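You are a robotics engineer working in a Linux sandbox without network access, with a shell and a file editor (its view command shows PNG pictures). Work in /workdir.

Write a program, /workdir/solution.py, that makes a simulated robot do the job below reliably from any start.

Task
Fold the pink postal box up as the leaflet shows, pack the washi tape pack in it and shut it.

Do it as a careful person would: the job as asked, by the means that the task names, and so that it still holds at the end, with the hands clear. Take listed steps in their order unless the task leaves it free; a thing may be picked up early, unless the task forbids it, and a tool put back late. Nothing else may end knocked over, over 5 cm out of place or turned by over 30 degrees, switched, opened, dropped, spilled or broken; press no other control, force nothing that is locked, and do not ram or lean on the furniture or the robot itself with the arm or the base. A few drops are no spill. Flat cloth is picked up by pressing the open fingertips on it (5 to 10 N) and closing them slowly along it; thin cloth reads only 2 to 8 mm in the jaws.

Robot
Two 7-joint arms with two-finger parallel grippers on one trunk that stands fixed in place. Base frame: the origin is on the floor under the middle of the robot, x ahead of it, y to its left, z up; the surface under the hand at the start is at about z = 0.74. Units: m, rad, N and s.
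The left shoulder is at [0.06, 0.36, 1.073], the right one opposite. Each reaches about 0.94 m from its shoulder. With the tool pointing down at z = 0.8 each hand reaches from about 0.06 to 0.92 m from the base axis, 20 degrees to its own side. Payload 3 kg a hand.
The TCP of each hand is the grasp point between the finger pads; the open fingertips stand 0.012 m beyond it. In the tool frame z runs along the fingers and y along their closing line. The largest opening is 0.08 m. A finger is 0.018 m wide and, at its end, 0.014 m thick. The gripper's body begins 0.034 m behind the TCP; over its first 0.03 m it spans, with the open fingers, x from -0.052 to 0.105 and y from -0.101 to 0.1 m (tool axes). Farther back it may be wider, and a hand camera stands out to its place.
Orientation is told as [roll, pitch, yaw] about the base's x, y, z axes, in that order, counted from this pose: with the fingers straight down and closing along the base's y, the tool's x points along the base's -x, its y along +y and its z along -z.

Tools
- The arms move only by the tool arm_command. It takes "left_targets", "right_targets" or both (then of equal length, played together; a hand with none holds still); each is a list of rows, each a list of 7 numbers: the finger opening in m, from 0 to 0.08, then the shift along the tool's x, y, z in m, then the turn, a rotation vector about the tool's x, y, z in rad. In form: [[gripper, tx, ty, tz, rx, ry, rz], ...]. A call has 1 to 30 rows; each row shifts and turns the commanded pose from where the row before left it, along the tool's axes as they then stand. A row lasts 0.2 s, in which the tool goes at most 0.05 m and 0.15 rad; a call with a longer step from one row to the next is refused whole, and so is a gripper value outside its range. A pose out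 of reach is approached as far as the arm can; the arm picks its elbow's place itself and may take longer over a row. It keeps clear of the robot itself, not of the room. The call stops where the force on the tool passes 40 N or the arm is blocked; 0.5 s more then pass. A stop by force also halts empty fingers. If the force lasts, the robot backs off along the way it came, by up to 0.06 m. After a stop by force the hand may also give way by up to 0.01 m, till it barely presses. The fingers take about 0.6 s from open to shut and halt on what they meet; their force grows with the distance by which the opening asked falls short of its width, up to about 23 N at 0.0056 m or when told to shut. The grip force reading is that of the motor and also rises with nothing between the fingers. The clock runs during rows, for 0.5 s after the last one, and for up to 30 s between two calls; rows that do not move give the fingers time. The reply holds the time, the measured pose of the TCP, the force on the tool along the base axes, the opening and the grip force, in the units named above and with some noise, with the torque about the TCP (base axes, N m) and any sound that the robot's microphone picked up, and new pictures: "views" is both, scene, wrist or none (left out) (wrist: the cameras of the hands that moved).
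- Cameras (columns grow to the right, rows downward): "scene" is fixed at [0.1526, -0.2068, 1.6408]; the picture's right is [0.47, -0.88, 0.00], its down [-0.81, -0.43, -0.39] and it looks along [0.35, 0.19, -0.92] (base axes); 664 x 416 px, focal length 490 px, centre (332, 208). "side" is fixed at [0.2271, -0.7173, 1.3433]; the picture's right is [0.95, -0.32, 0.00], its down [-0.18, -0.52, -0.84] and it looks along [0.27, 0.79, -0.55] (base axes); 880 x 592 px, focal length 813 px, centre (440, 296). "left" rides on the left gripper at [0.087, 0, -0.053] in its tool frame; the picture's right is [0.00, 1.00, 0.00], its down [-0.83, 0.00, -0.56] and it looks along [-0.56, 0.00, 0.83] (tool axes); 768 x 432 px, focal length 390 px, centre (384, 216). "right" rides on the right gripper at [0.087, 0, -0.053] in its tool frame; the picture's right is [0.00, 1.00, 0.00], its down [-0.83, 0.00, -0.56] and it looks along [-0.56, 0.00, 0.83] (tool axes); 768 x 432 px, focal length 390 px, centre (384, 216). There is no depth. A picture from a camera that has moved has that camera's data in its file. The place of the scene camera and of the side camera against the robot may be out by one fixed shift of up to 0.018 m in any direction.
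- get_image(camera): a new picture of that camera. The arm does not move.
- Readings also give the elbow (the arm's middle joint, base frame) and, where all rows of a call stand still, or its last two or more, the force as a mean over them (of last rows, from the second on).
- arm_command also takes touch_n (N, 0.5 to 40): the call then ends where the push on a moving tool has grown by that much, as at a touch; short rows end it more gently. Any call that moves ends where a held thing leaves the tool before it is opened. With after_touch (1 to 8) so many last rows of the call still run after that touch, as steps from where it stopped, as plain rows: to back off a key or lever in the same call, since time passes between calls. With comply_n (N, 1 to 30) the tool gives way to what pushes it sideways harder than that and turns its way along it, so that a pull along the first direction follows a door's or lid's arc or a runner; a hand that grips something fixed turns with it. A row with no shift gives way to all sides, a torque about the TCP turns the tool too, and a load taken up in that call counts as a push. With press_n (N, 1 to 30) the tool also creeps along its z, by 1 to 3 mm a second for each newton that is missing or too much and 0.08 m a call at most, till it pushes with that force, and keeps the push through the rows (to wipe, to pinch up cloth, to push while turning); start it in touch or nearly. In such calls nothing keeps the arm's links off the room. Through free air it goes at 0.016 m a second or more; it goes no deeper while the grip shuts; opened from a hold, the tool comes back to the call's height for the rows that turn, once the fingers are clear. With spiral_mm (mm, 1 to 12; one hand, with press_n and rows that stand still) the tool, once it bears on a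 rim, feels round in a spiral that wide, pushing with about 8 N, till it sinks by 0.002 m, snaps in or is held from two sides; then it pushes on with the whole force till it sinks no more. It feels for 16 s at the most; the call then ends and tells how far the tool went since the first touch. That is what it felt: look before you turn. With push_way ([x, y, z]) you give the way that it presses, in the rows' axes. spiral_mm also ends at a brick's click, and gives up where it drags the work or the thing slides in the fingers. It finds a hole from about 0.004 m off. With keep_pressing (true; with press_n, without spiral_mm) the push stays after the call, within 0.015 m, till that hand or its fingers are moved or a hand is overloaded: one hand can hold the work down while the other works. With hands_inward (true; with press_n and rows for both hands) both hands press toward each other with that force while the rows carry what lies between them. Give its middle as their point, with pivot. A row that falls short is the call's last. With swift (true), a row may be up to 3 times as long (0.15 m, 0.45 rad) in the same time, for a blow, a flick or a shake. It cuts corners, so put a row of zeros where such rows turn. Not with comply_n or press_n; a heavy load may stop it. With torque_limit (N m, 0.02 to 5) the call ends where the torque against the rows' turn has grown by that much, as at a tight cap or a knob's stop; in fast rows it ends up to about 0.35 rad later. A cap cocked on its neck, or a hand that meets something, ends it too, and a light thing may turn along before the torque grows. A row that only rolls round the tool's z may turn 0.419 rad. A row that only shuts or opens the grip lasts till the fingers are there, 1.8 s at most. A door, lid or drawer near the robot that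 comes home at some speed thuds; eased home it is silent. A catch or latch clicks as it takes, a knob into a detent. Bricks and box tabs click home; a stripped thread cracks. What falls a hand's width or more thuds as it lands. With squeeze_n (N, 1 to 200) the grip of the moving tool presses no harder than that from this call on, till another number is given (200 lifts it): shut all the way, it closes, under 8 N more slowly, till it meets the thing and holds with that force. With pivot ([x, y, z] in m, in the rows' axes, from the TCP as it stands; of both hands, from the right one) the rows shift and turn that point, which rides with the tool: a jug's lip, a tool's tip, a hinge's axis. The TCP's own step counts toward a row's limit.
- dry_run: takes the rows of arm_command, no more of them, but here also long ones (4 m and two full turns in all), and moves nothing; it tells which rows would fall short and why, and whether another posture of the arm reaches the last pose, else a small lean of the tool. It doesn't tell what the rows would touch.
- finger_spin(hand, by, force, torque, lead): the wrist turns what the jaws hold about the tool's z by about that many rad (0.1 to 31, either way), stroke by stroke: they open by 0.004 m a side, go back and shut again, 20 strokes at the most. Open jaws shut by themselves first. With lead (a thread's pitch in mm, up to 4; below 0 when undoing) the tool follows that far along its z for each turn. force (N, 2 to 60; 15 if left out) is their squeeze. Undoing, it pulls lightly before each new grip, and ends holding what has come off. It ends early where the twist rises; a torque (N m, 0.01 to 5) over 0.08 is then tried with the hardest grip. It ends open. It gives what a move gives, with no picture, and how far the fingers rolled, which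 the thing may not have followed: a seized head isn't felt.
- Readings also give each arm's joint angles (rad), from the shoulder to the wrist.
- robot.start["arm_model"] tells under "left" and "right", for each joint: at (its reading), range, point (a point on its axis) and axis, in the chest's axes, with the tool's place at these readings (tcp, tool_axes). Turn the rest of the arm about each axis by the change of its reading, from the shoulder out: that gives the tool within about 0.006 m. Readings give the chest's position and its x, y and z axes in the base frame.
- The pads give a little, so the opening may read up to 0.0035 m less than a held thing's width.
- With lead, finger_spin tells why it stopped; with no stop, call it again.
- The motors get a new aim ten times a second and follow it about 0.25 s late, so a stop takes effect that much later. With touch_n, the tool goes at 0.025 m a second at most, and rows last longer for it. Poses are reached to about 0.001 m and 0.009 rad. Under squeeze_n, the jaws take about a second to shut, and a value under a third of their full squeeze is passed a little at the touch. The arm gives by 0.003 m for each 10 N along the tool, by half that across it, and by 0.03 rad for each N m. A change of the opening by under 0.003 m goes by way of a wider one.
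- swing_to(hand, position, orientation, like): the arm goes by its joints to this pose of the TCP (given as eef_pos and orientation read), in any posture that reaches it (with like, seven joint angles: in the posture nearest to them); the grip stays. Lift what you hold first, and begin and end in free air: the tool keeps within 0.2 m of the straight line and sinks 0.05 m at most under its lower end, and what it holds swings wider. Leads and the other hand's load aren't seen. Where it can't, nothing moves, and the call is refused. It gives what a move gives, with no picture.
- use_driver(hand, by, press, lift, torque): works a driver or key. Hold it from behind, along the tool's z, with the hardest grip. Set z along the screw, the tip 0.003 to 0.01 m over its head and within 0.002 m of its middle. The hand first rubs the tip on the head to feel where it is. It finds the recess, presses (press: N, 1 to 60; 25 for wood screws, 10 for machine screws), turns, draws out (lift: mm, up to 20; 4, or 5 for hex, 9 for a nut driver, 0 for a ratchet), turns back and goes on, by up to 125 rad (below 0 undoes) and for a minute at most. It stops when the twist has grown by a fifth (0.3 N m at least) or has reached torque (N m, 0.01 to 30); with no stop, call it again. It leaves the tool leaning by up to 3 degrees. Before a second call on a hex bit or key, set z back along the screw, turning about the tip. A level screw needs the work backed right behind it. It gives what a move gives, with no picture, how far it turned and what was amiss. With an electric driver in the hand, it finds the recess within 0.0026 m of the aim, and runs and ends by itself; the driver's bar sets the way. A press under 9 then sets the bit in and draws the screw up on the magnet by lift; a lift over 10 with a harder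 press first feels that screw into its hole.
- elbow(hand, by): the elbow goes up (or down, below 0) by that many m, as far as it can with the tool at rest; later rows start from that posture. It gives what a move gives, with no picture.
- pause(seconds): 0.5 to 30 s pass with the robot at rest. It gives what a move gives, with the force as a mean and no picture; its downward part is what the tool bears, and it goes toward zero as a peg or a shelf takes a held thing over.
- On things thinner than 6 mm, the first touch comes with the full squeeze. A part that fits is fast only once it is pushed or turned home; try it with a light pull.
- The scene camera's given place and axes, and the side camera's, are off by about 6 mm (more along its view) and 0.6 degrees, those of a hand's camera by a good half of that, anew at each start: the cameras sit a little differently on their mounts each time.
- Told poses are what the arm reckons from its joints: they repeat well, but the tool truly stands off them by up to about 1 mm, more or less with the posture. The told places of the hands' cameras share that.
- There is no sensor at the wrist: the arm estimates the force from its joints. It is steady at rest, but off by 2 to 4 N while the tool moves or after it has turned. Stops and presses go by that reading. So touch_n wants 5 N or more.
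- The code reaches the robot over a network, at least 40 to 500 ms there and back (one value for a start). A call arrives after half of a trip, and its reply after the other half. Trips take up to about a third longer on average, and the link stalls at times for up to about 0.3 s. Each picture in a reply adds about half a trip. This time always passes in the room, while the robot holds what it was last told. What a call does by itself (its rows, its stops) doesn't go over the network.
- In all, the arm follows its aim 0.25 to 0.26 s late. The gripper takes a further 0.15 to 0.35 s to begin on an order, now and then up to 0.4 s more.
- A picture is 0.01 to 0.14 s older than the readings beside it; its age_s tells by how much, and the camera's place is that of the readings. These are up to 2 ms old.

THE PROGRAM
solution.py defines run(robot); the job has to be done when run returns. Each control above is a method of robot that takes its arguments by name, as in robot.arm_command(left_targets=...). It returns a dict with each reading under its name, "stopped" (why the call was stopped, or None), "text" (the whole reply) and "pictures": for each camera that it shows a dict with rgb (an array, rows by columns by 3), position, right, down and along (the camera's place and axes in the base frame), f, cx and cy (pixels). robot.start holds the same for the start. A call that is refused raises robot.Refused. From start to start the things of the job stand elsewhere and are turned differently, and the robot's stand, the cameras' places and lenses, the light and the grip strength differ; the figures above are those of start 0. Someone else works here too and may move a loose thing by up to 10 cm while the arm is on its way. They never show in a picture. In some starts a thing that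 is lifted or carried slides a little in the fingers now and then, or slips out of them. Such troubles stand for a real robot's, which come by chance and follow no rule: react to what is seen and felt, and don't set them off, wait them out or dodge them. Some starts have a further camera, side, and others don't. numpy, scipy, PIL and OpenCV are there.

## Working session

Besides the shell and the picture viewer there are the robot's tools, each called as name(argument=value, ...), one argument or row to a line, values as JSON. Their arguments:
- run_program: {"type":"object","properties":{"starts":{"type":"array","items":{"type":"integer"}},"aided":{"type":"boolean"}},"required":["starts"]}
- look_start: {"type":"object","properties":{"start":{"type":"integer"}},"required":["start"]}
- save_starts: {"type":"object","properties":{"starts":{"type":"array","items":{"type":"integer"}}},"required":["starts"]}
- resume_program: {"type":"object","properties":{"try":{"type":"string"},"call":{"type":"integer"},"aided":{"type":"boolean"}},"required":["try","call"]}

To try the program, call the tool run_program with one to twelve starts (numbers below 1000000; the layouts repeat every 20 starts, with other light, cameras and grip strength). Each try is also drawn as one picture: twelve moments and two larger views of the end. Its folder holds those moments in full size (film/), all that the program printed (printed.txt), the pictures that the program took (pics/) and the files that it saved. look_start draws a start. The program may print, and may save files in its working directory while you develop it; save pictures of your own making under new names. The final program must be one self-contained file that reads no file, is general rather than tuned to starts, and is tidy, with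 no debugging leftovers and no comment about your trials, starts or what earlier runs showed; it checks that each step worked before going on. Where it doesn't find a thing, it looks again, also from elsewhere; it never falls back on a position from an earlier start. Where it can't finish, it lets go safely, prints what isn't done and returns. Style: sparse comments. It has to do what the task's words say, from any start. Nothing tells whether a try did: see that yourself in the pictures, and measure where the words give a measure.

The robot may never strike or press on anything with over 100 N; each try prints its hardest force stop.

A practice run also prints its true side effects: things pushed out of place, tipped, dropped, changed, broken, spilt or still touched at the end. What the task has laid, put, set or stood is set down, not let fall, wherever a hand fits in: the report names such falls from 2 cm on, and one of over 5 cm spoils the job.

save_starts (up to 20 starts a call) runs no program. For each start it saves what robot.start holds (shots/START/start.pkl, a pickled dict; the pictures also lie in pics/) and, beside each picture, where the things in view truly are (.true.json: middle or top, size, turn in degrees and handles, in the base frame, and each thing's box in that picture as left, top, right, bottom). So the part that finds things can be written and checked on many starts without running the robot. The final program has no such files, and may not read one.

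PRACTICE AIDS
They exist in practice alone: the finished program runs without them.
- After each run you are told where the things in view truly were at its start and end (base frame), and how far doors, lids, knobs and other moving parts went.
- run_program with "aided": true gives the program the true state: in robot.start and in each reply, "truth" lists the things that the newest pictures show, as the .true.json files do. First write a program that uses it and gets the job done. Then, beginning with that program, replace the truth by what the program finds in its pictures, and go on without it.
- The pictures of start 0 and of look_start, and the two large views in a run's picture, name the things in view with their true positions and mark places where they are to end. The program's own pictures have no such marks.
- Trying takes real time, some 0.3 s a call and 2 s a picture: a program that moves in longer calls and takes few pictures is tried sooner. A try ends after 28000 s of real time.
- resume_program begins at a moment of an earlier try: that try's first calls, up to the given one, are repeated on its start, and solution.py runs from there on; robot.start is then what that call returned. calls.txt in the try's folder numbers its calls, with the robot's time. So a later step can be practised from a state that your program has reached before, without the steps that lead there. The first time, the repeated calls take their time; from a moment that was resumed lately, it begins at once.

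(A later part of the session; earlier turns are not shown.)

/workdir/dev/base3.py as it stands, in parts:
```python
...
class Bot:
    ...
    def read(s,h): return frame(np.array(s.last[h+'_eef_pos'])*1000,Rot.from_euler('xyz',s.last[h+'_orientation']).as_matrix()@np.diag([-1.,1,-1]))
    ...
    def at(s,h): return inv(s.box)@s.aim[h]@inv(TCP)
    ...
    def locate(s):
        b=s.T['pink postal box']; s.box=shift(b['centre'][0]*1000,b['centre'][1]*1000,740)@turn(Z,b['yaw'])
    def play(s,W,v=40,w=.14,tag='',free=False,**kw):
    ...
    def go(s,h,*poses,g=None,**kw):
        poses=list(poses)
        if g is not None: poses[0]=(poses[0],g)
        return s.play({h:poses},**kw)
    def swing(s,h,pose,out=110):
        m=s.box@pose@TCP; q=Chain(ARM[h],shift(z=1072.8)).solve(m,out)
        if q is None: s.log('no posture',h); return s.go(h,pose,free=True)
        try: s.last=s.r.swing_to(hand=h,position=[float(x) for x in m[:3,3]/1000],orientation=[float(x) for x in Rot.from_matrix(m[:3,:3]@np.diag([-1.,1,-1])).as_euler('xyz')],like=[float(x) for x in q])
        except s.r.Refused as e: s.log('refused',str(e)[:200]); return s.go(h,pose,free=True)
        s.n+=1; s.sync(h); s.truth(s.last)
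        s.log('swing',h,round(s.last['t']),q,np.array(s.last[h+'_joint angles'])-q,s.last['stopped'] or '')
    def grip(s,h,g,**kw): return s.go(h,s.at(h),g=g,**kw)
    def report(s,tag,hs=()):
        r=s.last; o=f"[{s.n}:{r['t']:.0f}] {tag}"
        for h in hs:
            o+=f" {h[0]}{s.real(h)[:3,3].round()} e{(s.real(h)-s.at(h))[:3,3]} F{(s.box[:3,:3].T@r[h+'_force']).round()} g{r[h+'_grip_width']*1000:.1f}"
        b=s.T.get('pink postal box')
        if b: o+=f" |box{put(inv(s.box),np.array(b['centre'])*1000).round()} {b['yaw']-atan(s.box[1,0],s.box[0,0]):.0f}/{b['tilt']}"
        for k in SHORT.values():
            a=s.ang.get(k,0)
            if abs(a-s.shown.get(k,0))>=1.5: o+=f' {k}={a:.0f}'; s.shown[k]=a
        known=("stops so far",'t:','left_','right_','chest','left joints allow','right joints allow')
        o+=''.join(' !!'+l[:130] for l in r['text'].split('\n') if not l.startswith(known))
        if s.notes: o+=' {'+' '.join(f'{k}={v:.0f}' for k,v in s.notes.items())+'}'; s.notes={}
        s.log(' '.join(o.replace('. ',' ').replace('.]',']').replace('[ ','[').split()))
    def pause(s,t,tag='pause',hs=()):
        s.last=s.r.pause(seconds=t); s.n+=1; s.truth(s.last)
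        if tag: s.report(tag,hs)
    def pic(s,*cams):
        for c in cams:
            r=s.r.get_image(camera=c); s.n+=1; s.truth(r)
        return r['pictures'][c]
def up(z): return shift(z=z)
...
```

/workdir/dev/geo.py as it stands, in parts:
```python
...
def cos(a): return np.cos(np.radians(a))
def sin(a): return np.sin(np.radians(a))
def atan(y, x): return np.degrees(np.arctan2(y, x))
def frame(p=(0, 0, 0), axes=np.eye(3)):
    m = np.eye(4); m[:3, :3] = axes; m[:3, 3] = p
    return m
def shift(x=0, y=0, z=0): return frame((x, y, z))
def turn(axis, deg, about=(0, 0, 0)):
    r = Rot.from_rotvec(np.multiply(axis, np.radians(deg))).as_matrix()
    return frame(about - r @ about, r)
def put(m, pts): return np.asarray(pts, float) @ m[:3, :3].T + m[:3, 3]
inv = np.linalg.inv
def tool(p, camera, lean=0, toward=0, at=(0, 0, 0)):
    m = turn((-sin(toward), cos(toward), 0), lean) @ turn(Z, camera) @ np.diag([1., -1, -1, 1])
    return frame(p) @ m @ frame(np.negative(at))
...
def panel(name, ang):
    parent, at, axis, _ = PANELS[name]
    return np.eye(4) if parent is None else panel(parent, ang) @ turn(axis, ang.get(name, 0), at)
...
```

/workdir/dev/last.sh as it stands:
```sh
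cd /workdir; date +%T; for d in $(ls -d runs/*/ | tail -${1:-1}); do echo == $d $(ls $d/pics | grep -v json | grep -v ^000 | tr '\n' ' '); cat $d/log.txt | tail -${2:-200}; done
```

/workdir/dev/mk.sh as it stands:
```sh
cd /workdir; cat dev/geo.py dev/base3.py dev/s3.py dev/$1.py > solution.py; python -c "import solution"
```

```bash
cd /workdir; cat dev/sim.py dev/t1.py
```

```text
"""Rough offline stand-in for the robot: floating hands, elasto-plastic card, kinematic arms."""
import mujoco, sys
sys.path.insert(0,'/workdir/dev')
from geo import *
from scipy.spatial import ConvexHull
def cube(x,y,z): return [(a,b,c) for a in x for b in y for c in z]
def cyl(r,z0,z1): return [(r*cos(a),r*sin(a),z) for a in range(0,360,30) for z in (z0,z1)]
HAND={'body':cube((-22,22),(-100,100),(-46,))+cube((-31,31),(-102,102),(-60,-105)),
      'blk':cube((-52,-25),(-22,22),(-58,-95)),'cam':cube((70,105),(-18,18),(-48,-80)),
      'strut':cube((80,92),(-7,7),(-70,))+cube((25,40),(-7,7),(-118,)),'l7':cyl(46,-105,-200)}
FING=cube((-8.6,8.6),(0,13),(0,))+cube((-10.5,10.5),(0,26.4),(-42,-52))
def seg(a,b,c,d):
    t=np.linspace(0,1,12)[:,None]; return np.linalg.norm((a+(b-a)*t)[:,None]-(c+(d-c)*t)[None],axis=2).min()
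class Arm:
    def __init__(s,m):
        s.q0=np.array(m['at']); s.q=s.q0.copy(); s.lim=np.array(m['range']); o=np.array([0,0,1072.8])
        s.pt=np.array(m['point'])*1000+o; s.ax=np.array(m['axis']); s.ax/=np.linalg.norm(s.ax,axis=1)[:,None]
        s.T0=frame(np.array(m['tcp'])*1000+o,Rot.from_matrix(np.array(m['tool_axes']).T).as_matrix())
    def fk(s,q):
        Rs=Rot.from_rotvec(s.ax*(q-s.q0)[:,None]).as_matrix(); T=np.eye(4); P=[]; A=[]
        for i in range(7):
            P.append(put(T,s.pt[i])); A.append(T[:3,:3]@s.ax[i]); T=T@frame(s.pt[i]-Rs[i]@s.pt[i],Rs[i])
        return T@s.T0,np.array(P),np.array(A)
    def ik(s,goal):
        for it in range(25):
            T,P,A=s.fk(s.q); e=np.r_[(goal[:3,3]-T[:3,3])/1000,Rot.from_matrix(goal[:3,:3]@T[:3,:3].T).as_rotvec()*.3]
            if np.abs(e).max()<2e-4: break
            J=np.r_[np.cross(A,T[:3,3]-P).T/1000,A.T*.3]
            dq=J.T@np.linalg.solve(J@J.T+1e-4*np.eye(6),e)
            blocked=((s.q+dq<s.lim[:,0])|(s.q+dq>s.lim[:,1]))
            if blocked.any() and it%2: J[:,blocked]=0; dq=J.T@np.linalg.solve(J@J.T+1e-4*np.eye(6),e)
            s.q=np.clip(s.q+np.clip(dq,-.2,.2),*s.lim.T)
        return np.linalg.norm(e)*1000
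    def caps(s):
        T,P,A=s.fk(s.q); z=T[:3,2]
        return [(P[0]-Z*330,P[0],75),(P[0],P[2],65),(P[2],P[3],65),(P[3],P[4],60),(P[4],P[6]-107*z,55),(P[6]-150*z,P[6]-20*z,48),(P[4]-np.sign(P[0,1])*A[5]*75,P[4]-np.sign(P[0,1])*A[5]*65+(P[3]-P[4])*.35,50)]
class Refused(Exception): pass
class Sim:
    Refused=Refused
    def __init__(s,box=(360,-100,-90),ang={},pack=(578,98,55,10),start=16,k=100,mu=.5,hands=None,latched=(),leaf=660):
        st=pickle.load(open(f'/workdir/shots/{start}/start.pkl','rb'))
        s.arm={h:Arm(st['arm_model'][h]) for h in (L,R)}; s.meshes={}
        def geom(name,pts,extra=''):
            s.meshes[name]=np.array(pts,float); return f'<geom name="{name}" type="mesh" mesh="{name}" {extra}/>'
        f=lambda v:' '.join(f'{x:.6g}' for x in np.ravel(v))
        s.len={}
        def body(n):
            par,at,ax,pts=PANELS[n]; pts=np.array(pts)
            area=abs(np.sum(pts[:,0]*np.roll(pts[:,1],1)-pts[:,1]*np.roll(pts[:,0],1)))/2
            o=f'<body name="{n}">'
            if par is None: o+='<freejoint/>'
            else:
                l=np.ptp(pts[:,0 if ax[0] else 1])/177; s.len[n]=l
                o+=f'<joint name="{n}" pos="{f(np.array(at)/1000)}" axis="{f(ax)}" stiffness="{k/13*l*.0573}" frictionloss="{k*l*.00007}" damping="{l*.004}" armature="2e-5" solimpfriction=".999 .999 .001" solreffriction=".004 1"/>'
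            o+=geom(n,[(a,b,z) for a,b in pts for z in (.1,1.9)],f'mass="{max(area*5.3e-7,.0005)}" contype="1" conaffinity="15"')
            return o+''.join(body(c) for c in PANELS if PANELS[c][0]==n)+'</body>'
        w=body('base')+'<body name="pack"><freejoint/>'+geom('pack',cube((-62,62),(-22,22),(-10,10)),'mass=".04" contype="1" conaffinity="15"')+'</body>'
        eq=act=''
        for h,ct in ((L,2),(R,4)):
            c=f'contype="{ct}" conaffinity="{15-ct}"'
            w+=f'<body name="{h}" gravcomp="1"><freejoint/><inertial pos="0 0 0" mass="4" diaginertia=".05 .05 .05"/>'+''.join(geom(h[0].upper()+n,p,c) for n,p in HAND.items())
            for sg,n in ((1,'p'),(-1,'m')):
                w+=f'<body name="{h}{n}" gravcomp="1"><joint name="{h}{n}" type="slide" axis="0 {sg} 0" range="0 .04" damping="300" armature="1"/>'+geom(h[0].upper()+'f'+n,np.array(FING)*(1,sg,1),c+' mass=".02"')+'</body>'
                act+=f'<position joint="{h}{n}" kp="8200" forcerange="-23 23"/>'
            w+='</body>'; eq+=f'<joint joint1="{h}p" joint2="{h}m" solref=".004 1" solimp=".99 .99 .001"/>'
        for q in 'lr': eq+=f'<connect name="{q}" body1="{q}I" body2="base" anchor="0 0 0" active="false"/>'
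        xml=f'''<mujoco><option timestep=".001" cone="elliptic" impratio="10" integrator="implicitfast"><flag multiccd="enable"/></option>
<default><geom friction="{mu}" solref=".004 1" solimp=".99 .999 .0005"/></default>
<asset>{''.join(f'<mesh name="{n}" vertex="{f(p/1000)}"/>' for n,p in s.meshes.items())}</asset>
<worldbody><geom name="table" type="plane" size="2 2 .1" pos="0 0 .74" contype="8" conaffinity="7"/>{w}</worldbody><equality>{eq}</equality><actuator>{act}</actuator></mujoco>'''
        s.m=m=mujoco.MjModel.from_xml_string(xml); s.d=d=mujoco.MjData(m)
        s.names=list(s.len); s.adr=np.array([m.joint(n).qposadr[0] for n in s.names])
        s.jid=[m.joint(n).id for n in s.names]; s.My=k*np.array([s.len[n] for n in s.names]); s.peak=np.array([13+abs(np.ravel(ang.get(n,0))[-1])/.6 for n in s.names])
        s.place('base',shift(box[0],box[1],740)@turn(Z,box[2])); s.place('pack',shift(pack[0],pack[1],740+pack[3])@turn(Z,pack[2]))
        for n,a in ang.items():
            a=a if isinstance(a,tuple) else (a,a*.95); i=m.joint(n).qposadr[0]; d.qpos[i]=np.radians(a[0]); m.qpos_spring[i]=np.radians(a[1])
        for q,sg in (('l',-1),('r',1)):
            i=m.equality(q).id; m.eq_data[i,:6]=[sg*.1908,0,.001,sg*.0859,0,.002]; d.eq_active[i]=q in latched
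        s.aim={}; s.g={}; s.keep={}; s.sq={L:23,R:23}; s.leaf=leaf
        for h in (L,R):
            a=s.arm[h]; T=a.T0
            if hands and h in hands:
                D=inv(T)@hands[h]@shift(z=-TIP); r=Rot.from_matrix(D[:3,:3]).as_rotvec()
                for t in np.linspace(0,1,20): a.ik(T@frame(D[:3,3]*t,Rot.from_rotvec(r*t).as_matrix()))
                T=T@D
            s.aim[h]=T; s.g[h]=.08; s.place(h,T@shift(z=TIP)); d.joint(h+'p').qpos=d.joint(h+'m').qpos=.04
        s.bid={h:m.body(h).id for h in (L,R)}; s.dof={h:m.body(h).dofadr[0] for h in (L,R)}
        s.gname=[m.geom(i).name for i in range(m.ngeom)]; s.shots=[]
        mujoco.mj_forward(m,d); s.notes={}; s.run(s.aim,.2); s.start=s.reply()
    def place(s,n,T):
        a=s.m.jnt_qposadr[s.m.body(n).jntadr[0]]; s.d.qpos[a:a+7]=[*T[:3,3]/1000,*np.roll(Rot.from_matrix(T[:3,:3]).as_quat(),1)]
    def pose(s,n): b=s.d.body(n); return frame(b.xpos*1000,b.xmat.reshape(3,3))
    def run(s,to,dt):
        m,d=s.m,s.d; N=int(dt/.005); tr={}; ts=np.arange(1,N+1)/N; e=np.zeros(3); f6=np.zeros(6)
        for h in (L,R):
            a=s.aim[h]; b=to.get(h,a); r=Rot.from_matrix(a[:3,:3])*Rot.from_rotvec(Rot.from_matrix(a[:3,:3].T@b[:3,:3]).as_rotvec()*ts[:,None])
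            p=(a[:3,3]+(b[:3,3]-a[:3,3])*ts[:,None]+r.apply([0,0,TIP]))/1000
            tr[h]=(p,np.roll(r.as_quat(),1,axis=1),(p[-1]-p[0])/dt*N/(N-1),Rot.from_matrix(a[:3,:3].T@b[:3,:3]).as_rotvec()/dt)
        d.ctrl[:]=np.repeat([s.g[h]/2 if s.g[h]>0 else -.003 for h in (L,R)],2)
        m.actuator_forcerange[:,0]=np.repeat([-min(23,s.sq[h]) for h in (L,R)],2)
        for i in range(N):
            for h,(p,q,v,w) in tr.items():
                b=s.bid[h]; k=s.dof[h]; mujoco.mju_subQuat(e,q[i],d.xquat[b])
                d.qfrc_applied[k:k+3]=4500*(p[i]-d.xpos[b])+250*(v-d.qvel[k:k+3])
                d.qfrc_applied[k+3:k+6]=60*e+3*(w-d.qvel[k+3:k+6])
            mujoco.mj_step(m,d,5)
            if i%4: continue
            th=np.degrees(d.qpos[s.adr]); t0=np.degrees(m.qpos_spring[s.adr])
            s.peak=np.maximum(s.peak,abs(th)); gap=13+.43*(s.peak-13); m.jnt_stiffness[s.jid]=s.My/gap*.0573
            rev=np.minimum(gap,36); t0=np.clip(t0+(th-t0)*.02/90,th-np.where(t0>=0,gap,rev),th+np.where(t0<=0,gap,rev)); m.qpos_spring[s.adr]=np.radians(t0)
            for q,sg in (('l',-1),('r',1)):
                j=m.equality(q).id
                if not d.eq_active[j] and th[s.names.index(q+'O')]>80 and np.linalg.norm(put(s.pose(q+'I'),(sg*190.8,0,1))-put(s.pose('base'),(sg*85.9,0,2)))<2: d.eq_active[j]=1; s.notes['sound click '+q]=0
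            s.F={L:np.zeros(3),R:np.zeros(3)}
            for j in range(d.ncon):
                c=d.contact[j]; a,b=s.gname[c.geom1],s.gname[c.geom2]
                for x,y,sg in ((a,b,-1),(b,a,1)):
                    if x[0] in 'LR':
                        mujoco.mj_contactForce(m,d,j,f6); s.F[L if x[0]=='L' else R]+=sg*c.frame.reshape(3,3).T@f6[:3]
                        key=(x[:2] if x[1]=='f' else x.upper())+':'+y; s.notes[key]=max(s.notes.get(key,0),f6[0])
        s.aim.update(to)
    def reply(s,stopped=None):
        r={'t':s.d.time,'stopped':stopped,'pictures':{c:None for c in ('scene','side',L,R)}}
        for h in (L,R):
            T=s.pose(h)@shift(z=-TIP); r[h+'_eef_pos']=T[:3,3]/1000; r[h+'_orientation']=Rot.from_matrix(T[:3,:3]@np.diag([-1.,1,-1])).as_euler('xyz')
            r[h+'_force']=s.F[h]; r[h+'_grip_width']=2*s.d.joint(h+'p').qpos[0]; r[h+'_finger_force']=-s.d.actuator_force[0 if h==L else 2]; r[h+'_joint angles']=s.arm[h].q
        tr=[]
        for n,name,z in (('base','pink postal box',1),('pack','washi tape pack',0)):
            T=s.pose(n); tr.append({'name':name,'centre':put(T,(0,0,z))/1000,'yaw':atan(T[1,0],T[0,0]),'tilt':round(np.degrees(np.arccos(min(1,T[2,2]))))})
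        r['truth']=tr; r['angles']=dict(zip(s.names,np.degrees(s.d.qpos[s.adr])))
        r['text']='t:'+(f'\n{stopped}' if stopped else '')+''.join('\n'+k for k in s.notes if 'sound' in k)
        r['notes']={k:v for k,v in s.notes.items() if 'sound' not in k}; s.notes={}
        return r
    def arm_command(s,left_targets=None,right_targets=None,press_n=None,push_way=None,squeeze_n=None,touch_n=None,**kw):
        W={h:x for h,x in ((L,left_targets),(R,right_targets)) if x}
        for h in W:
            if squeeze_n: s.sq[h]=squeeze_n
        for rows in zip(*W.values()):
            to={}; dt=.2
            for h,row in zip(W,rows):
                to[h]=s.aim[h]@frame(np.array(row[1:4])*1000,Rot.from_rotvec(row[4:]).as_matrix())
                if row[0]!=s.g[h] and np.abs(row[1:]).max()<1e-6: dt=.8
                s.g[h]=row[0]
                if press_n:
                    way=s.aim[h][:3,:3]@(push_way or Z); to[h]=frame(way*np.clip((press_n+s.F[h]@way)/5,-2,2))@to[h]
                e=s.arm[h].ik(to[h]); a=s.arm[h]; mg=np.minimum(a.q-a.lim[:,0],a.lim[:,1]-a.q)
                if e>1: s.notes[h[0].upper()+'REACH']=max(e,s.notes.get(h[0].upper()+'REACH',0))
                if mg.min()<.1: s.notes[f'{h[0].upper()}JOINT{mg.argmin()+1}']=mg.min()
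            A,B=s.arm[L].caps(),s.arm[R].caps(); gap=min(seg(a[0],a[1],b[0],b[1])-a[2]-b[2] for a in A[2:] for b in B[2:])
            if gap<25: s.notes['ARMGAP']=min(gap,s.notes.get('ARMGAP',99))
            s.run(to,dt)
            for h in (L,R):
                if np.linalg.norm(s.F[h])>40 or (touch_n and h in W and np.linalg.norm(s.F[h])>touch_n):
                    s.aim={k:s.pose(k)@shift(z=-TIP) for k in (L,R)}; s.run({},.3)
                    return s.reply(f'stopped {h}: '+('touch' if touch_n else 'force limit'))
        s.run({},.3); return s.reply()
    def swing_to(s,hand,position,orientation,like):
        T=frame(np.array(position)*1000,Rot.from_euler('xyz',orientation).as_matrix()@np.diag([-1.,1,-1])); s.arm[hand].q=np.array(like)
        s.run({hand:T},1.); s.run({},.3); return s.reply()
    def pause(s,seconds):
        s.run({},.3); th=s.d.qpos[s.adr]; s.m.qpos_spring[s.adr]+=(th-s.m.qpos_spring[s.adr])*seconds/90; s.d.time+=seconds; return s.reply()
    def get_image(s,camera):
        if camera=='side': s.shots.append(s.draw())
        return s.reply()
    def draw(s,size=300):
        c=put(s.pose('base'),(0,40,60)); out=[]
        for az,el in ((-80,12),(-160,35)):
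            al=-np.array([cos(az)*cos(el),sin(az)*cos(el),sin(el)]); rt=np.cross(al,Z); rt/=np.linalg.norm(rt); M=np.array([rt,np.cross(al,rt),al])
            im=np.full((size,size*4//3,3),235,np.uint8); zb=np.full(im.shape[:2],1e9); yy,xx=np.mgrid[:size,:size*4//3]
            for n,p in s.meshes.items():
                P=(put(s.pose(s.m.body(s.m.geom(n).bodyid[0]).name),p)-c)@M.T*size/330+(size*2/3,size/2,0); H=ConvexHull(P)
                col=np.array((90,140,230) if n[0]=='L' else (90,200,120) if n[0]=='R' else (200,200,60) if n=='pack' else (245,140,150))
                for t,e in zip(H.simplices,H.equations):
                    if e[2]>-1e-3: continue
                    mk=cv2.fillConvexPoly(np.zeros(zb.shape,np.uint8),np.int32(P[t,:2]*16),1,shift=4)>0
                    z=np.clip(-(e[0]*xx+e[1]*yy+e[3])/e[2],P[t,2].min(),P[t,2].max()); mk&=z<zb; zb[mk]=z[mk]
                    im[mk]=col*(.6+.4*(e[:3]@M@[-.3,-.5,.8]))
            out.append(im)
        return np.vstack(out)
    def save(s,name='s'):
        if s.shots: cv2.imwrite(f'/workdir/pics/{name}.png',np.hstack(s.shots[-5:])[...,::-1])
import os,sys,time; sys.path[:0]=['/workdir','/workdir/dev']; os.makedirs('/tmp/w',exist_ok=True); os.chdir('/tmp/w')
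from sim import *
import solution
s=Sim(**eval("dict("+sys.argv[1]+")"))
t=time.time(); solution.run(s); s.save(); print(open('log.txt').read(),time.time()-t)
```

```bash
cd /workdir; sh dev/last.sh; cat dev/mont.py; python dev/mont.py m 2 0.9 runs/029_start16/pics/075_side.png runs/029_start16/pics/095_side.png runs/029_start16/pics/099_side.png start0/pics/000_side.png
```

```text
01:16:19
== runs/029_start16/ 063_scene.png 075_side.png 081_side.png 090_side.png 095_side.png 099_side.png 103_side.png
[2:93] let go l[-28 -54 31] e[-0.1 -0.1 -0 ] F[-1 -2 -1] g39.8 |box[-1 -1 1] 0/0 F=86 B=65 lfe=-4 rfe=-5 lid=-51
swing left 96 [-0.2  0.4  1.   2.7 -0.4  0.  -0.5] [ 0.  0. -0. -0. -0. -0.  0.] 
[6:99] grab l[-62 -53 28] e[-0.2 0.3 0.2] F[1 -1 -0] g1.9 |box[0 0 1] 0/0 F=90
swing right 104 [-1.   0.4  1.1  2.6 -0.7  0.5  0.8] [ 0. -0. -0.  0.  0. -0. -0.] 
[10:107] rbe r[154 25 15] e[0 0 0] F[0 -0 1] g68.7 |box[-7 -4 5] 0/2 B=93 rbe=60 lO=2 rO=-3 !!stopped in row 11 (right hand): the force on the tool passed its limit at 47 N (the readings are from after the stop); the command
[13:113] off r[157 24 75] e[0.8 -0.1 0.2] F[-1 0 -0] g69.9 |box[-7 -3 5] 0/2 B=63 rbe=64
[15:116] rfe r[173 -71 60] e[0 0 0] F[-1 -0 0] g69.9 |box[-7 -3 5] 0/2 lid=-56 !!right hand out of reach, approached as far as the arm can: row 1 (row 1: the arm would meet the robot's body; short by 0.013 m and
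[18:122] off r[164 -64 54] e[0 0 0] F[-0 -1 -0] g69.9 |box[-7 -3 5] 0/2 !!right hand out of reach, approached as far as the arm can: row 1 (row 1: joint 4 at its end (1 is at the shoulder); short by 0.018 !!stopped in row 2 (right hand): the arm was blocked (arm near the robot's body); the commanded pose is now the measured one
[19:126] rolled l[-67 -53 45] e[0.1 0.4 -0.2] F[-0 -1 -1] g1.9 r[226 -20 63] e[-0.2 1.1 0.2] F[1 -1 -0] g0.0 |box[-0 0 29] 0/11 F=88 lT=5 lI=4
[20:128] under r[190 -21 18] e[0.3 1.3 0.5] F[1 -0 -2] g0.0 |box[-0 0 29] 0/11
[21:130] down l[-62 -53 30] e[0 0.4 1.8] F[-2 -2 4] g1.9 r[175 -21 20] e[0.3 1 0.7] F[1 -0 -2] g0.0 |box[2 0 6] 0/3 F=90 rfe=-8 lT=2 lI=1 rO=21 rT=11 rI=10
[22:132] half r[121 -22 59] e[0.5 0.4 1.1] F[3 -2 0] g0.0 |box[1 0 5] 0/3 B=58 rfe=-17 rbe=77 rO=69 rT=6 rI=4
[24:134] raised r[104 -21 78] e[0.6 1.3 0.9] F[1 -1 -0] g0.0 |box[1 0 6] 0/3 rfe=-23 rbe=86 rO=84 rT=8 rI=7
[25:135] bent r[66 -21 67] e[0.2 1 1 ] F[2 -1 1] g0.0 |box[-0 1 4] 0/2 rfe=-27 rbe=96 rO=90 rT=40 rI=30
[26:137] opened r[80 -21 59] e[0.4 1.2 1.3] F[-2 -1 1] g36.6 |box[-0 0 2] 0/1 rbe=91 rO=87 rT=38 rI=43
[28:139] straddle r[78 -18 45] e[0 0 0] F[-2 1 5] g36.6 |box[-3 2 1] 0/0 B=60 rO=89 rT=12 rI=94 !!stopped in row 6 (right hand): the force on the tool passed its limit at 55 N (the readings are from after the stop); the commande
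[29:140] closing r[75 -18 42] e[0 0 0] F[-5 2 10] g29.2 |box[-2 2 1] 0/0 rfe=-32 rO=90 rT=9 rI=104 !!stopped in row 3 (right hand): the force on the tool passed its limit at 64 N (the readings are from after the stop); the commande
[30:141] squeezed r[78 -16 42] e[0 0 0] F[-0 1 6] g45.7 |box[-2 2 1] 0/0 rfe=-28 rI=100 !!stopped in row 2 (right hand): the force on the tool passed its limit at 44 N (the readings are from after the stop); the commande
[32:142] open r[76 -16 42] e[-2 0.1 0.5] F[-7 -1 9] g32.3 |box[0 2 1] 0/0 rfe=-34
[33:143] off r[78 -17 108] e[0.5 -0.4 -2 ] F[-1 0 0] g29.8 |box[-1 2 1] 0/0 rfe=-16 rbe=67 rO=52 rT=16 rI=56
import sys
from PIL import Image, ImageDraw
def mont(files,out,cols=2,rot=False,scale=1.0):
    ims=[Image.open(f).convert('RGB') for f in files]
    ims=[im.rotate(180) if rot and ('left' in f or 'right' in f) else im for im,f in zip(ims,files)]
    ims=[im.resize((int(im.width*scale),int(im.height*scale))) for im in ims]
    w=max(i.width for i in ims);h=max(i.height for i in ims)
    W=Image.new('RGB',(w*cols,h*((len(ims)+cols-1)//cols)))
    for i,im in enumerate(ims):
        ImageDraw.Draw(im).text((3,3),files[i].split('/')[-1],fill=(255,255,0))
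        W.paste(im,((i%cols)*w,(i//cols)*h))
    W.save(out)
if __name__=='__main__':
    mont(sys.argv[4:],'/workdir/pics/'+sys.argv[1]+'.png',int(sys.argv[2]),True,float(sys.argv[3]))
```

View /workdir/pics/m.png

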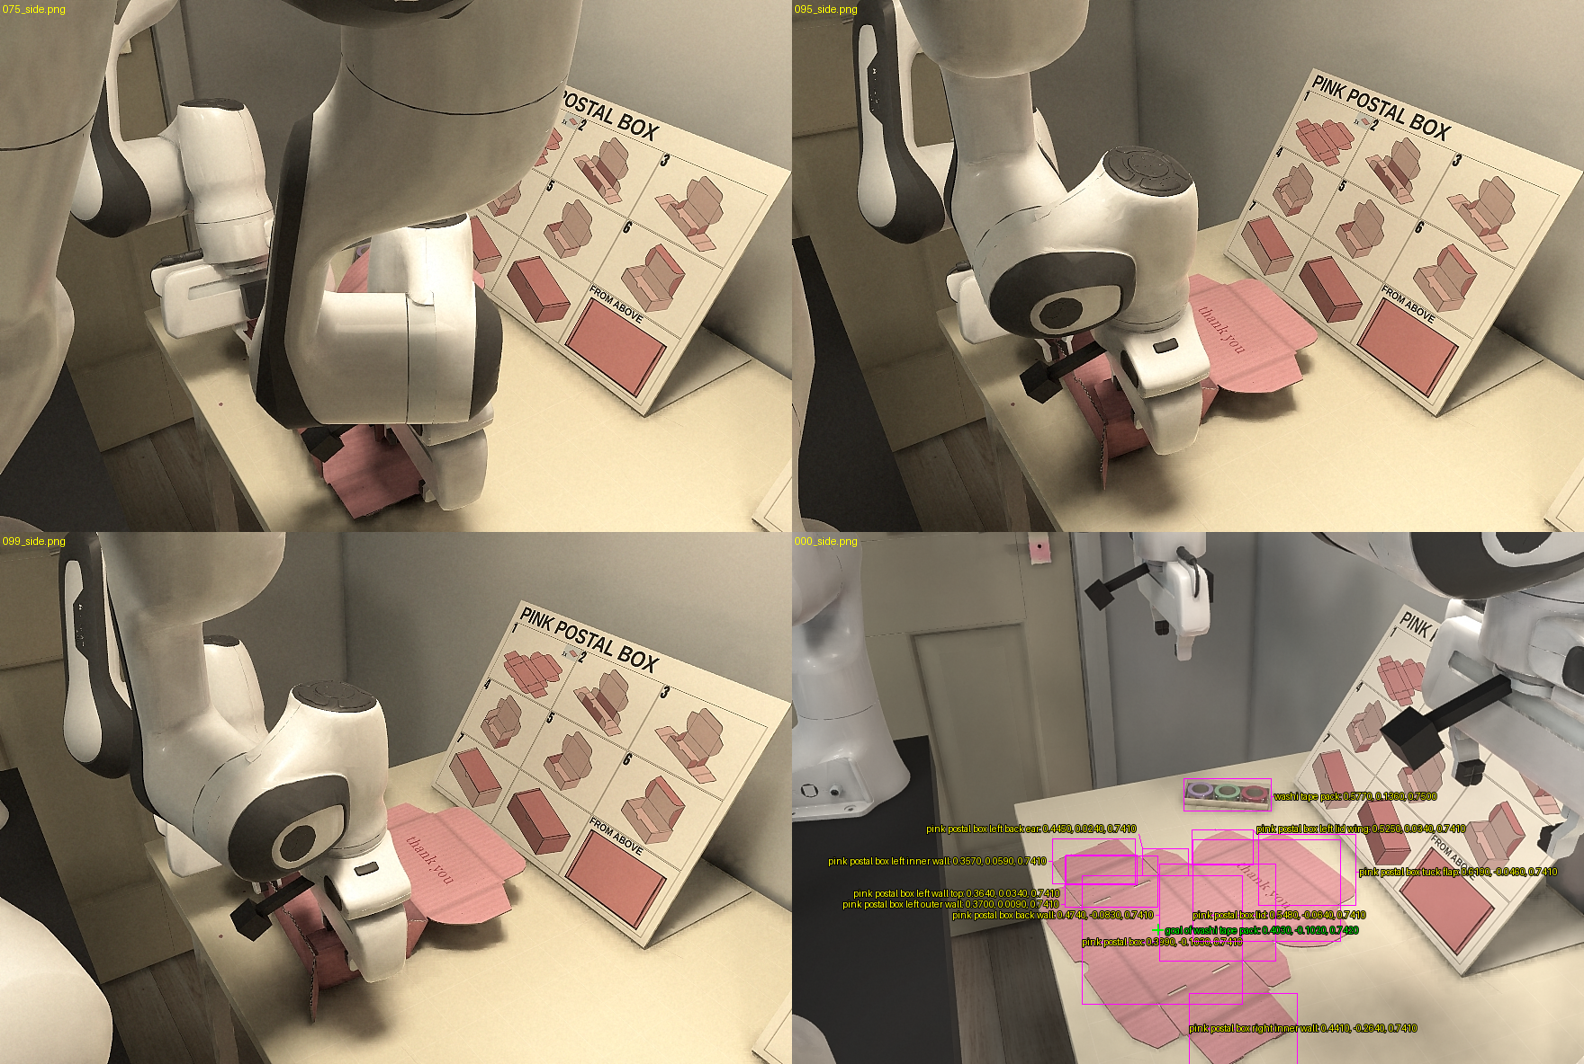

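```bash
cd /workdir; cp dev/s3.py dev/s3_old.py; cat > dev/s3.py <<'EOF'
FH=(0,-53.5,1); BH=(0,53.5,1)
def side_of(h): return (1,'r') if h==R else (-1,'l')
def other(h): return L if h==R else R
def grab_front(b,h,u,lean=0):
    s=1 if h==R else -1; az=90-90*s
    b.locate()
    g=tool((u,-53.5,28),az,lean,az)
    b.go(h,up(60)@g,g=40,free=True); b.swing(h,up(70)@g)
    b.go(h,g,free=True)
    b.grip(h,0,tag='grab')
    return g
def carry(b,h,g,box):
    d=inv(b.box)@box
    b.go(h,up(4)@g,d@up(4)@g,d@g,v=20,w=.08); b.box=box
def step_back(b):
    g=grab_front(b,L,18,22)
    def fork(p,slope,out,m,gap): return frame(p)@turn(X,slope)@turn(Z,-out)@turn(X,m-90)@tool((0,0,0),0,at=(0,1-gap/2,0))
    def spot(H,gam,B=0,l=0,u=102): return put(up(H)@turn(X,gam,FH)@panel('lid',dict(B=B,lid=l)),(u,166,1))
    H=110; sl=-np.degrees(np.arcsin(H/301)); v=spot(H,sl)[1]
    b.play({R:[(fork((140,v,60),-15,90,54,70),70)],L:[up(H)@turn(X,sl/2,FH)@g]},free=R,tag='raised')
    b.go(R,fork((135,v,13),-15,90,54,70),fork((108,v,13),-15,90,54,70),v=10,tag='under')
    ts=np.linspace(0,1,13)[1:]; H1=20; G=12
    def mid(t):
        h=H+(H1-H)*t
        return fork(spot(h,sl+(G-sl)*t,8*t,20*t)-Z*18*(1-t),55*t-15,90-65*t,54-50*t,70), up(h)@turn(X,sl/2*(1-t),FH)@g
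    b.play({R:[mid(t)[0] for t in ts],L:[mid(t)[1] for t in ts]},tag='lifted')
    def wing(G,B,l,gap=2): return fork(spot(H1,G,B,l),G+B+l,25,0,gap)
    b.go(R,*[(wing(G,8,20,k),k) for k in (55,40,25,12,5)],v=8)
    b.grip(R,0,tag='pinch')
    b.pic('side')
    def W(B): return wing(np.interp(B,[8,40,65],[G,6,0]),B,np.interp(B,[8,20,40,65,90,110,170],[20,27,27,5,-32,-65,-128]))
    b.go(R,*[W(B) for B in (14,20,30,40)],tag='crack')
    b.go(R,*[W(B) for B in range(50,111,10)],tag='mid')
    b.go(R,*[W(B) for B in range(120,171,10)],tag='over')
    b.pic('side')
    b.pause(8,hs=[L,R])
    b.go(R,*[wing(0,B,42-B) for B in np.linspace(160,92,7)],tag='return')
    b.play({R:[up(-H1)@b.at(R)],L:[g]},v=15)
    b.grip(R,50,tag='open')
    b.go(R,shift(60)@b.at(R),free=True)
    b.go(R,tool((220,80,150),-45),free=True)
    b.pic('scene'); b.report('end')
def step_ear(b,h,end,peak=152):
    s,k=side_of(h); e=1 if end=='b' else -1
    def A(phi,off=0,z=14):
        n=np.array([s*sin(phi),e*cos(phi),0]); way=27*s*X+8*n[1]*Y
        p=(s*(88.4+33*cos(phi)),e*(54-33*sin(phi)),z)+n*(12*abs(n[0])+8.6*abs(n[1])+1+off)
        return tool(p,-90,np.linalg.norm(way),atan(way[1],way[0]))
    above=A(0,10)@shift(z=-70)
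    b.go(h,above,g=0,free=True)
    if e>0: b.swing(h,up(10)@above)
    b.go(h,A(0,10),*[A(a) for a in np.linspace(0,75,6)],tag=k+end+'e')
    b.go(h,*[A(a) for a in np.linspace(90,peak,6)],tag=k+end+'e')
    b.pic('side')
    b.pause(3,'')
    b.go(h,*[A(a) for a in np.linspace(peak-20,60,5)],A(60)@shift(z=-70),tag='off',free=True)
def step_side(b,h,g,V=-15):
    s,k=side_of(h); o=other(h); az=90-90*s
    def P(u,z,lean,gap=0,v=V,c=13): return tool((s*u,v,z),-90,lean,az,(0,s*(gap/2+c),0)),gap
    roll=turn(Y,-s*8,(-s*188,0,0))
    b.play({o:[roll@g],h:[P(215,70,33)]},free=h,tag='rolled')
    b.go(h,P(205,24,32),P(179,24,32),v=12)
    def low(a):
        hu,hz=279*cos(a)-188,279*sin(a); return P(hu+np.sqrt(97**2-(54-hz)**2)-7.5,26,32)
    rolls=(7,6,5,4,3,2,1,0)
    b.play({o:[turn(Y,-s*a,(-s*188,0,0))@g for a in rolls],h:[low(a) for a in rolls]},tag='down')
    b.go(h,*[P(90.7+97*cos(a)-7.5,97*sin(a)-28,32) for a in range(38,75,6)],tag='half')
    b.go(h,P(103,71,29),P(97,77,25),P(91,82,21),tag='raised')
    b.go(h,*[P(88-40*sin(a),52+34*cos(a),20-a*.1) for a in range(10,61,10)],tag='bent')
    b.go(h,P(63,66,12,10,c=0),P(62,64,12,25,c=0),P(62,62,12,36,c=0),P(62,61,12,36,c=0),tag='opened')
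    b.pic('side')
    for z,l in ((55,12),(48,12),(42,11),(36,9),(30,6),(19,0)): b.go(h,P(62,z,l,36,c=0),tag='straddle')
    b.go(h,*[P(93-gap,19,0,gap,c=0) for gap in (30,24,18,13,8)],tag='closing')
    b.go(h,P(88.3,19,0,0,c=0),P(88.3,19,0,0,c=0),tag='squeezed')
    b.pic('side')
    b.grip(h,30,tag='open')
    b.go(h,up(70)@b.at(h),free=True,tag='off')
EOF
cat > dev/e30.py <<'EOF'
def run(robot):
    b=Bot(robot)
    b.pic('scene'); b.locate()
    step_back(b)
    b.grip(L,40,tag='let go')
    g=grab_front(b,L,-55,22)
    carry(b,L,g,shift(430,-50,740)@turn(Z,-85))
    step_ear(b,R,'b'); step_ear(b,R,'f')
    step_side(b,R,g)
    b.pic('side')
EOF
sh dev/mk.sh e30; python dev/t1.py "box=(359,-101,-94),ang=dict(F=(86,81),lfe=-5,rfe=-5)"
```

```text
swing left 4 [ 0.2  0.5  0.8  2.5 -0.6  0.1 -0.2] [0. 0. 0. 0. 0. 0. 0.] 
[4:5] stop l[17 -54 33] e[0 0 0] F[-0 -0 1] g40.0 |box[0 0 1] 0/0 F=82 lfe=-5 rfe=-5 !!stopped left: force limit {LCAM:lfe=60}
[5:6] grab l[17 -54 34] e[0 0 0.2] F[0 -0 2] g1.7 |box[-0 -1 1] 0/0 F=90 lfe=-7 {LCAM:lfe=2 Lf:F=17}
[6:8] raised r[112 156 79] e[-0 -0 0] F[0 0 0] g70.0 l[18 -48 137] e[-0.1 0 -0.2] F[0 -0 -0] g1.7 |box[3 -5 85] 1/21 F=80 lid=2 {Lf:F=15 LCAM:lfe=1}
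[7:9] under r[81 156 32] e[0 0 -0] F[0 0 -0] g70.0 |box[3 -5 85] 1/21 rw=2 {Lf:F=20 Rf:rw=2 LCAM:lfe=1}
[8:12] lifted r[101 122 126] e[0 0.1 -0 ] F[0 0 -0] g70.1 l[18 -54 48] e[-0 -0 -0.2] F[-0 -1 0] g1.7 |box[3 -3 32] -0/21 F=110 B=4 lO=3 lid=3 {Lf:F=22 Rf:rw=2}
[10:15] pinch r[102 144 102] e[-0.2 -0.9 -0.2] F[-2 -7 -2] g1.7 |box[3 -0 26] 0/14 F=103 B=8 lid=20 rw=-5 {Lf:F=20 Rf:rw=25}
[12:17] crack r[102 105 129] e[0 0.4 0.1] F[-1 -0 1] g1.6 |box[2 -1 24] -0/11 F=101 B=29 lO=-0 lid=33 rw=-1 {Lf:F=20 Rf:rw=18}
[13:18] mid r[102 84 112] e[0.4 0.8 0.2] F[2 5 -0] g1.5 |box[2 -1 16] -0/4 F=92 B=101 lid=-58 {Lf:F=19 Rf:rw=23}
[14:20] over r[103 55 75] e[1 1 2] F[3 5 9] g1.6 |box[1 -2 9] 0/5 F=85 B=147 lfe=-4 lbe=-7 rbe=-7 lO=3 lid=-100 {Lf:F=23 Rf:rw=40 LCAM:lfe=14}
[16:28] pause l[17 -54 47] e[-0.7 -0.9 -0.8] F[-3 -2 -3] g1.7 r[103 55 74] e[0.8 0.9 1.8] F[4 3 9] g1.7 |box[1 -1 9] -0/5 {Lf:F=14 LCAM:lfe=12 Rf:rw=12}
[17:30] return r[102 100 112] e[-0.2 -0.2 -0.1] F[1 0 -1] g1.5 |box[2 0 19] -0/6 F=95 B=78 lbe=-1 rbe=-1 lO=-0 lid=-41 {Lf:F=21 LCAM:lfe=10 Rf:rw=17}
[18:31] stop r[103 100 92] e[0 0 0] F[-0 -1 -0] g1.7 l[20 -52 35] e[0 0 0] F[0 1 0] g1.7 |box[2 2 4] 1/2 F=92 B=84 lid=-44 !!stopped left: force limit {Lf:F=28 LCAM:lfe=25 Rf:rw=14}
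[19:32] open r[103 100 92] e[-0 0.1 0.1] F[0 0 -0] g50.0 |box[2 2 2] 1/1 F=90 lid=-55 rw=1 {Lf:F=6 LCAM:lfe=1 Rf:rw=0}
[22:34] end |box[2 2 2] 1/1 B=81 lid=-57 {Lf:F=6 LCAM:lfe=1}
[23:35] let go l[20 -52 35] e[0 -0.1 -0 ] F[0 -0 1] g40.0 |box[2 2 1] 1/0 {LCAM:lfe=1}
swing left 38 [-0.1  0.4  0.9  2.6 -0.6  0.  -0.4] [0. 0. 0. 0. 0. 0. 0.] 
[27:39] grab l[-55 -54 28] e[0 -0 -0] F[-0 -0 -0] g1.7 |box[-0 -0 1] 0/0 {Lf:F=8}
swing right 44 [-0.7  0.5  0.9  2.4  0.1  0.6 -0.1] [0. 0. 0. 0. 0. 0. 0.] 
[31:46] rbe r[111 26 14] e[0.1 0 0.1] F[1 0 0] g-1.1 |box[-0 -0 1] -0/0 B=88 rbe=73 lid=-61 {Lf:F=19 Rf:rbe=2}
[32:47] rbe r[68 26 17] e[1.8 -0 3.2] F[9 1 14] g-1.1 |box[-3 0 1] 0/0 B=73 rfe=14 rbe=140 {Lf:F=19 Rf:rbe=1 RCAM:rfe=21}
[35:52] off r[150 38 76] e[-0 -0 -0] F[0 0 0] g-1.1 |box[-0 0 1] 0/0 rfe=-1 rbe=80 {Lf:F=20 RCAM:rfe=15 Rf:rbe=1}
[37:55] rfe r[111 -26 14] e[0.1 0 0 ] F[1 0 0] g-1.1 |box[-1 0 1] 0/0 B=75 rfe=72 {Lf:F=25 RJOINT4=0 Rf:rfe=2}
[38:57] rfe r[66 -26 14] e[0.1 0.1 0 ] F[1 1 0] g-1.1 |box[-1 -0 1] -0/0 rfe=150 {Lf:F=20 Rf:rfe=1}
[41:62] off r[150 -38 76] e[-0 -0 -0] F[0 0 0] g-1.1 |box[-1 -0 1] -0/0 rfe=87 {Lf:F=17 Rf:rfe=1}
[42:63] rolled l[-60 -54 46] e[0 -0 -0] F[0 -0 -0] g1.7 r[226 -15 63] e[-0 -0 0] F[0 0 0] g-1.1 |box[-2 -0 22] 0/9 F=85 lO=4 lT=2 lI=2 {Lf:F=8}
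[44:66] down l[-55 -54 28] e[-0.4 -0.1 -0 ] F[-2 -1 0] g1.7 r[175 -15 19] e[0.4 0 0.1] F[1 -1 -0] g-1.1 |box[-1 -0 1] 0/0 F=90 lO=0 rO=23 rT=10 rI=9 {Lf:F=20 Rf:rI=4}
[45:68] half r[121 -15 58] e[0.2 0 0.1] F[1 0 0] g-1.1 |box[-1 0 1] 0/0 rfe=88 rbe=83 rO=70 rT=5 rI=4 {Lf:F=19 Rf:rI=1}
[46:69] raised r[103 -15 77] e[0.2 0 0 ] F[1 0 0] g-1.1 |box[-1 0 1] 0/0 rbe=88 rO=85 {Lf:F=11 Rf:rI=1}
[47:70] bent r[66 -15 66] e[0.1 -0 0.3] F[1 -0 1] g-1.1 |box[-1 -0 1] 0/0 rbe=92 rO=91 rT=50 rI=12 {Lf:F=19 Rf:rI=2}
[48:71] opened r[80 -15 58] e[-0 0 0.3] F[-0 0 1] g36.0 |box[-1 0 1] 0/0 rbe=89 rO=87 rT=62 {Lf:F=6 Rf:rI=1}
[50:72] straddle r[80 -15 52] e[0 0 0.4] F[0 0 2] g36.0 |box[-1 0 1] 0/0 rO=85 rT=73 {Lf:F=6 Rf:rI=1}
[51:72] straddle r[79 -15 45] e[-0.1 0 0.5] F[-0 0 2] g36.1 |box[-1 0 1] 0/0 rT=77 rI=24 {Lf:F=6 Rf:rI=2}
[52:73] straddle r[80 -15 39] e[0 0 0.5] F[-0 0 2] g36.1 |box[-1 0 1] 0/0 rT=73 rI=40 {Lf:F=6 Rf:rI=1}
[53:73] straddle r[80 -15 34] e[-0.2 0 0.4] F[-1 0 2] g36.1 |box[-1 0 1] 0/0 rI=50 {Lf:F=6 Rf:rI=1}
[54:74] straddle r[80 -15 28] e[-0.2 0 0.3] F[-1 0 1] g36.1 |box[-1 0 1] 0/0 rO=87 rI=60 {Lf:F=6 Rf:rI=1}
[55:74] straddle r[80 -15 19] e[-0.3 -0 0.1] F[-1 -0 0] g36.2 |box[-1 0 1] 0/0 rT=71 rI=73 {Lf:F=6 Rf:rI=1}
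[56:76] closing r[88 -15 19] e[-0.6 -0.1 0 ] F[-3 -1 0] g8.3 |box[-0 -0 1] -0/0 rO=89 rT=69 rI=109 {Lf:F=16 Rf:rI=3 Rf:rO=2}
[57:76] sound r[88 -15 19] e[-0.1 -0 0.1] F[-1 -0 1] g6.0 |box[-1 -0 1] -0/0 rT=65 rI=115 !!sound click r {Lf:F=7 Rf:rI=25 Rf:rO=12}
[57:76] squeezed r[88 -15 19] e[-0.1 -0 0.1] F[-1 -0 1] g6.0 |box[-1 -0 1] -0/0 !!sound click r
[59:78] open r[88 -15 19] e[0 -0 0] F[0 0 0] g30.0 |box[-1 -0 1] -0/0 rI=110 {Lf:F=14 Rf:rI=0}
[60:78] off r[88 -15 89] e[0 -0 -0] F[0 0 0] g30.0 |box[-1 -0 1] -0/0 rT=67 {Lf:F=6}
 13.276580333709717
```

```bash
cd /workdir; python - <<'EOF'
s=open('dev/s3.py').read()
s=s.replace("grab_front(b,L,18,22)","grab_front(b,L,18,11)")
a=s.index("    def wing(G,B,l"); z=s.index("    b.grip(R,50,tag='open')")
s=s[:a]+'''    def wing(G,B,l,gap=2,H=H1): return fork(spot(H,G,B,l),G+B+l,25,0,gap)
    b.go(R,*[(wing(G,8,20,k),k) for k in (55,40,25,12,5)],v=8)
    b.grip(R,0,tag='pinch')
    def fold(Bs,tag):
        W={L:[],R:[]}
        for B in Bs:
            h=np.interp(B,[20,60],[H1,0])
            W[R].append(wing(np.interp(B,[8,40,65],[G,6,0]),B,np.interp(B,[8,20,40,65,90,110,170],[20,27,27,5,-32,-55,-115]),H=h))
            W[L].append(up(h)@turn(X,np.interp(B,[60,110],[0,12]),FH)@g)
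        b.play(W,tag=tag)
    fold((14,20,30,40),'crack'); fold(range(50,111,10),'mid'); fold(np.linspace(120,167,6),'over')
    b.pic('side')
    b.pause(8,hs=[L,R])
    fold(np.linspace(160,88,7),'return')
    b.go(L,g)
'''+s[z:]
s=s.replace("way=27*s*X+8*n[1]*Y","way=(27-phi/30)*s*X+(5+3*n[1] if e>0 else 6*n[1])*Y")
s=s.replace("def A(phi,off=0,z=14):","def A(phi,off=0):\n        z=14+phi/50")
open('dev/s3.py','w').write(s)
s=open('dev/e30.py').read()
s=s.replace("turn(Z,-85)","turn(Z,-68)").replace("430,-50","420,-70").replace("step_ear(b,R,'b'); step_ear(b,R,'f')","step_ear(b,R,'b'); step_ear(b,R,'f')")
open('dev/e30.py','w').write(s)
s=open('dev/base3.py').read()
s=s.replace("for k,v in s.notes.items())+'}'","for k,v in s.notes.items() if k[1:]!='f:F')+'}'")
open('dev/base3.py','w').write(s)
EOF
sh dev/mk.sh e30; python dev/t1.py "box=(359,-101,-94),ang=dict(F=(86,81),lfe=-5,rfe=-5)" | head -26 | cut -c1-260
```

```text
swing left 4 [ 0.2  0.5  0.8  2.4 -0.6  0.4 -0.2] [0. 0. 0. 0. 0. 0. 0.] 
[5:6] grab l[18 -54 28] e[0 -0 -0] F[0 -0 -0] g1.7 |box[-0 -0 1] 0/0 F=90 lfe=-5 rfe=-5 {}
[6:8] raised r[112 156 79] e[-0 -0 0] F[0 0 0] g70.0 l[18 -49 137] e[0 -0 -0.1] F[0 -0 -0] g1.7 |box[0 -4 90] -0/23 F=78 {}
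[7:9] under r[81 156 32] e[0.1 0 -0 ] F[0 0 0] g70.0 |box[-0 -4 91] 0/22 rw=2 {Rf:rw=1}
[8:12] lifted r[101 122 126] e[0 0.1 -0 ] F[0 0 -0] g70.1 l[18 -54 48] e[-0 -0.1 -0.1] F[-0 -0 -0] g1.7 |box[0 -3 38] 0/20 F=109 B=5 lid=3 {Rf:rw=1}
[10:15] pinch r[102 144 102] e[-0.3 -1 -0.2] F[-1 -7 -1] g1.7 |box[1 -0 32] 0/12 F=102 B=7 lid=21 rw=-3 {Rf:rw=18}
[11:17] crack l[18 -54 38] e[-0 -0.4 -0.2] F[-0 -1 -1] g1.7 r[102 105 119] e[0 0.4 0.1] F[0 1 0] g1.6 |box[1 -1 19] -0/9 F=98 B=32 lid=32 rw=-1 {Rf:rw=23}
[12:18] mid l[18 -60 27] e[-0.4 -0.8 -0.2] F[-2 -3 -1] g1.7 r[102 75 99] e[0.4 0.8 0.2] F[2 3 1] g1.3 |box[-1 -1 3] -0/1 F=79 B=102 lid=-47 {Rf:rw=26}
[13:20] over l[18 -59 27] e[-0.2 -0.2 -0.8] F[-1 1 -3] g1.7 r[103 44 70] e[1 0.5 5 ] F[5 2 22] g2.0 |box[-2 -1 2] -0/1 B=150 lbe=-13 rbe=-13 lid=-96 {Rf:rw=32}
[15:28] pause l[18 -59 27] e[-0.1 -0.3 -0.7] F[-1 -0 -3] g1.7 r[103 44 70] e[1 0.4 4.9] F[4 2 22] g2.0 |box[-2 -1 2] -0/1 {Rf:rw=17}
[16:30] return l[18 -56 28] e[0.1 0.3 0 ] F[1 2 0] g1.7 r[102 88 104] e[-0.1 -0.3 -0.1] F[-1 -2 -1] g1.5 |box[-2 -0 6] 0/4 F=87 B=79 lbe=-2 rbe=-2 lid=-24 {Rf:rw=18}
[18:32] open r[102 89 104] e[-0 0 -0] F[-0 0 -0] g50.0 |box[-1 -0 2] -0/1 F=89 B=92 lid=-48 rw=1 {Rf:rw=11}
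[21:34] end |box[-1 0 2] -0/1 B=81 lid=-54 {}
[22:35] let go l[18 -53 28] e[0 0 -0] F[0 0 0] g40.0 |box[-1 -0 1] -0/0 F=87
swing left 37 [-0.1  0.4  0.9  2.6 -0.5  0.  -0.4] [0. 0. 0. 0. 0. 0. 0.] 
[26:39] grab l[-55 -54 28] e[0 -0 -0] F[0 -0 -0] g1.7 |box[-0 0 1] 0/0 F=90 {}
swing right 44 [-0.6  0.6  0.8  2.1  0.   0.8 -0.2] [0. 0. 0. 0. 0. 0. 0.] 
[30:46] rbe r[112 26 15] e[0.5 0.1 -0.1] F[1 -0 0] g-1.1 |box[-1 0 2] 0/0 B=90 rbe=71 lid=-51 {Rf:rbe=2 RBODY:rw=0 RBLK:rw=4}
[31:47] rbe r[66 26 17] e[0.1 -0.1 0.1] F[0 -1 1] g-1.1 |box[-0 0 1] 0/0 B=74 rbe=146 lid=-56 {RBLK:rw=6 Rf:rbe=2}
[34:52] off r[148 41 78] e[-0 -0 -0] F[0 0 0] g-1.1 |box[-0 0 1] 0/0 rbe=84 {Rf:rbe=1}
[36:55] rfe r[111 -26 16] e[0.1 0 0 ] F[1 0 0] g-1.1 |box[-1 0 1] 0/0 rfe=72 {Rf:rfe=2}
[37:57] rfe r[66 -26 17] e[0.1 0.1 0 ] F[0 0 0] g-1.1 |box[-1 -0 1] -0/0 B=76 rfe=151 {Rf:rfe=1}
[40:62] off r[148 -37 79] e[-0 -0 -0] F[0 0 0] g-1.1 |box[-0 -0 1] -0/0 rfe=87 {Rf:rfe=1}
[41:63] rolled l[-60 -54 46] e[0 -0 -0] F[0 -0 -0] g1.7 r[226 -15 63] e[-0 -0 0] F[0 0 0] g-1.1 |box[-2 -0 22] 0/10 F=84 lO=4 lT=2 lI=2 {LJOINT6=0}
[43:66] down l[-56 -54 28] e[-0.5 -0.1 0.1] F[-0 0 0] g1.7 r[175 -15 19] e[0.4 0 0.1] F[0 0 0] g-1.1 |box[-1 -0 1] 0/0 F=90 lO=0 rO=23 rT=10 rI=9 {Rf:rI=4}
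[44:68] half r[121 -15 58] e[0.2 0 0.1] F[1 0 0] g-1.1 |box[-1 0 1] 0/0 rO=70 rT=5 rI=4 {Rf:rI=1}
```

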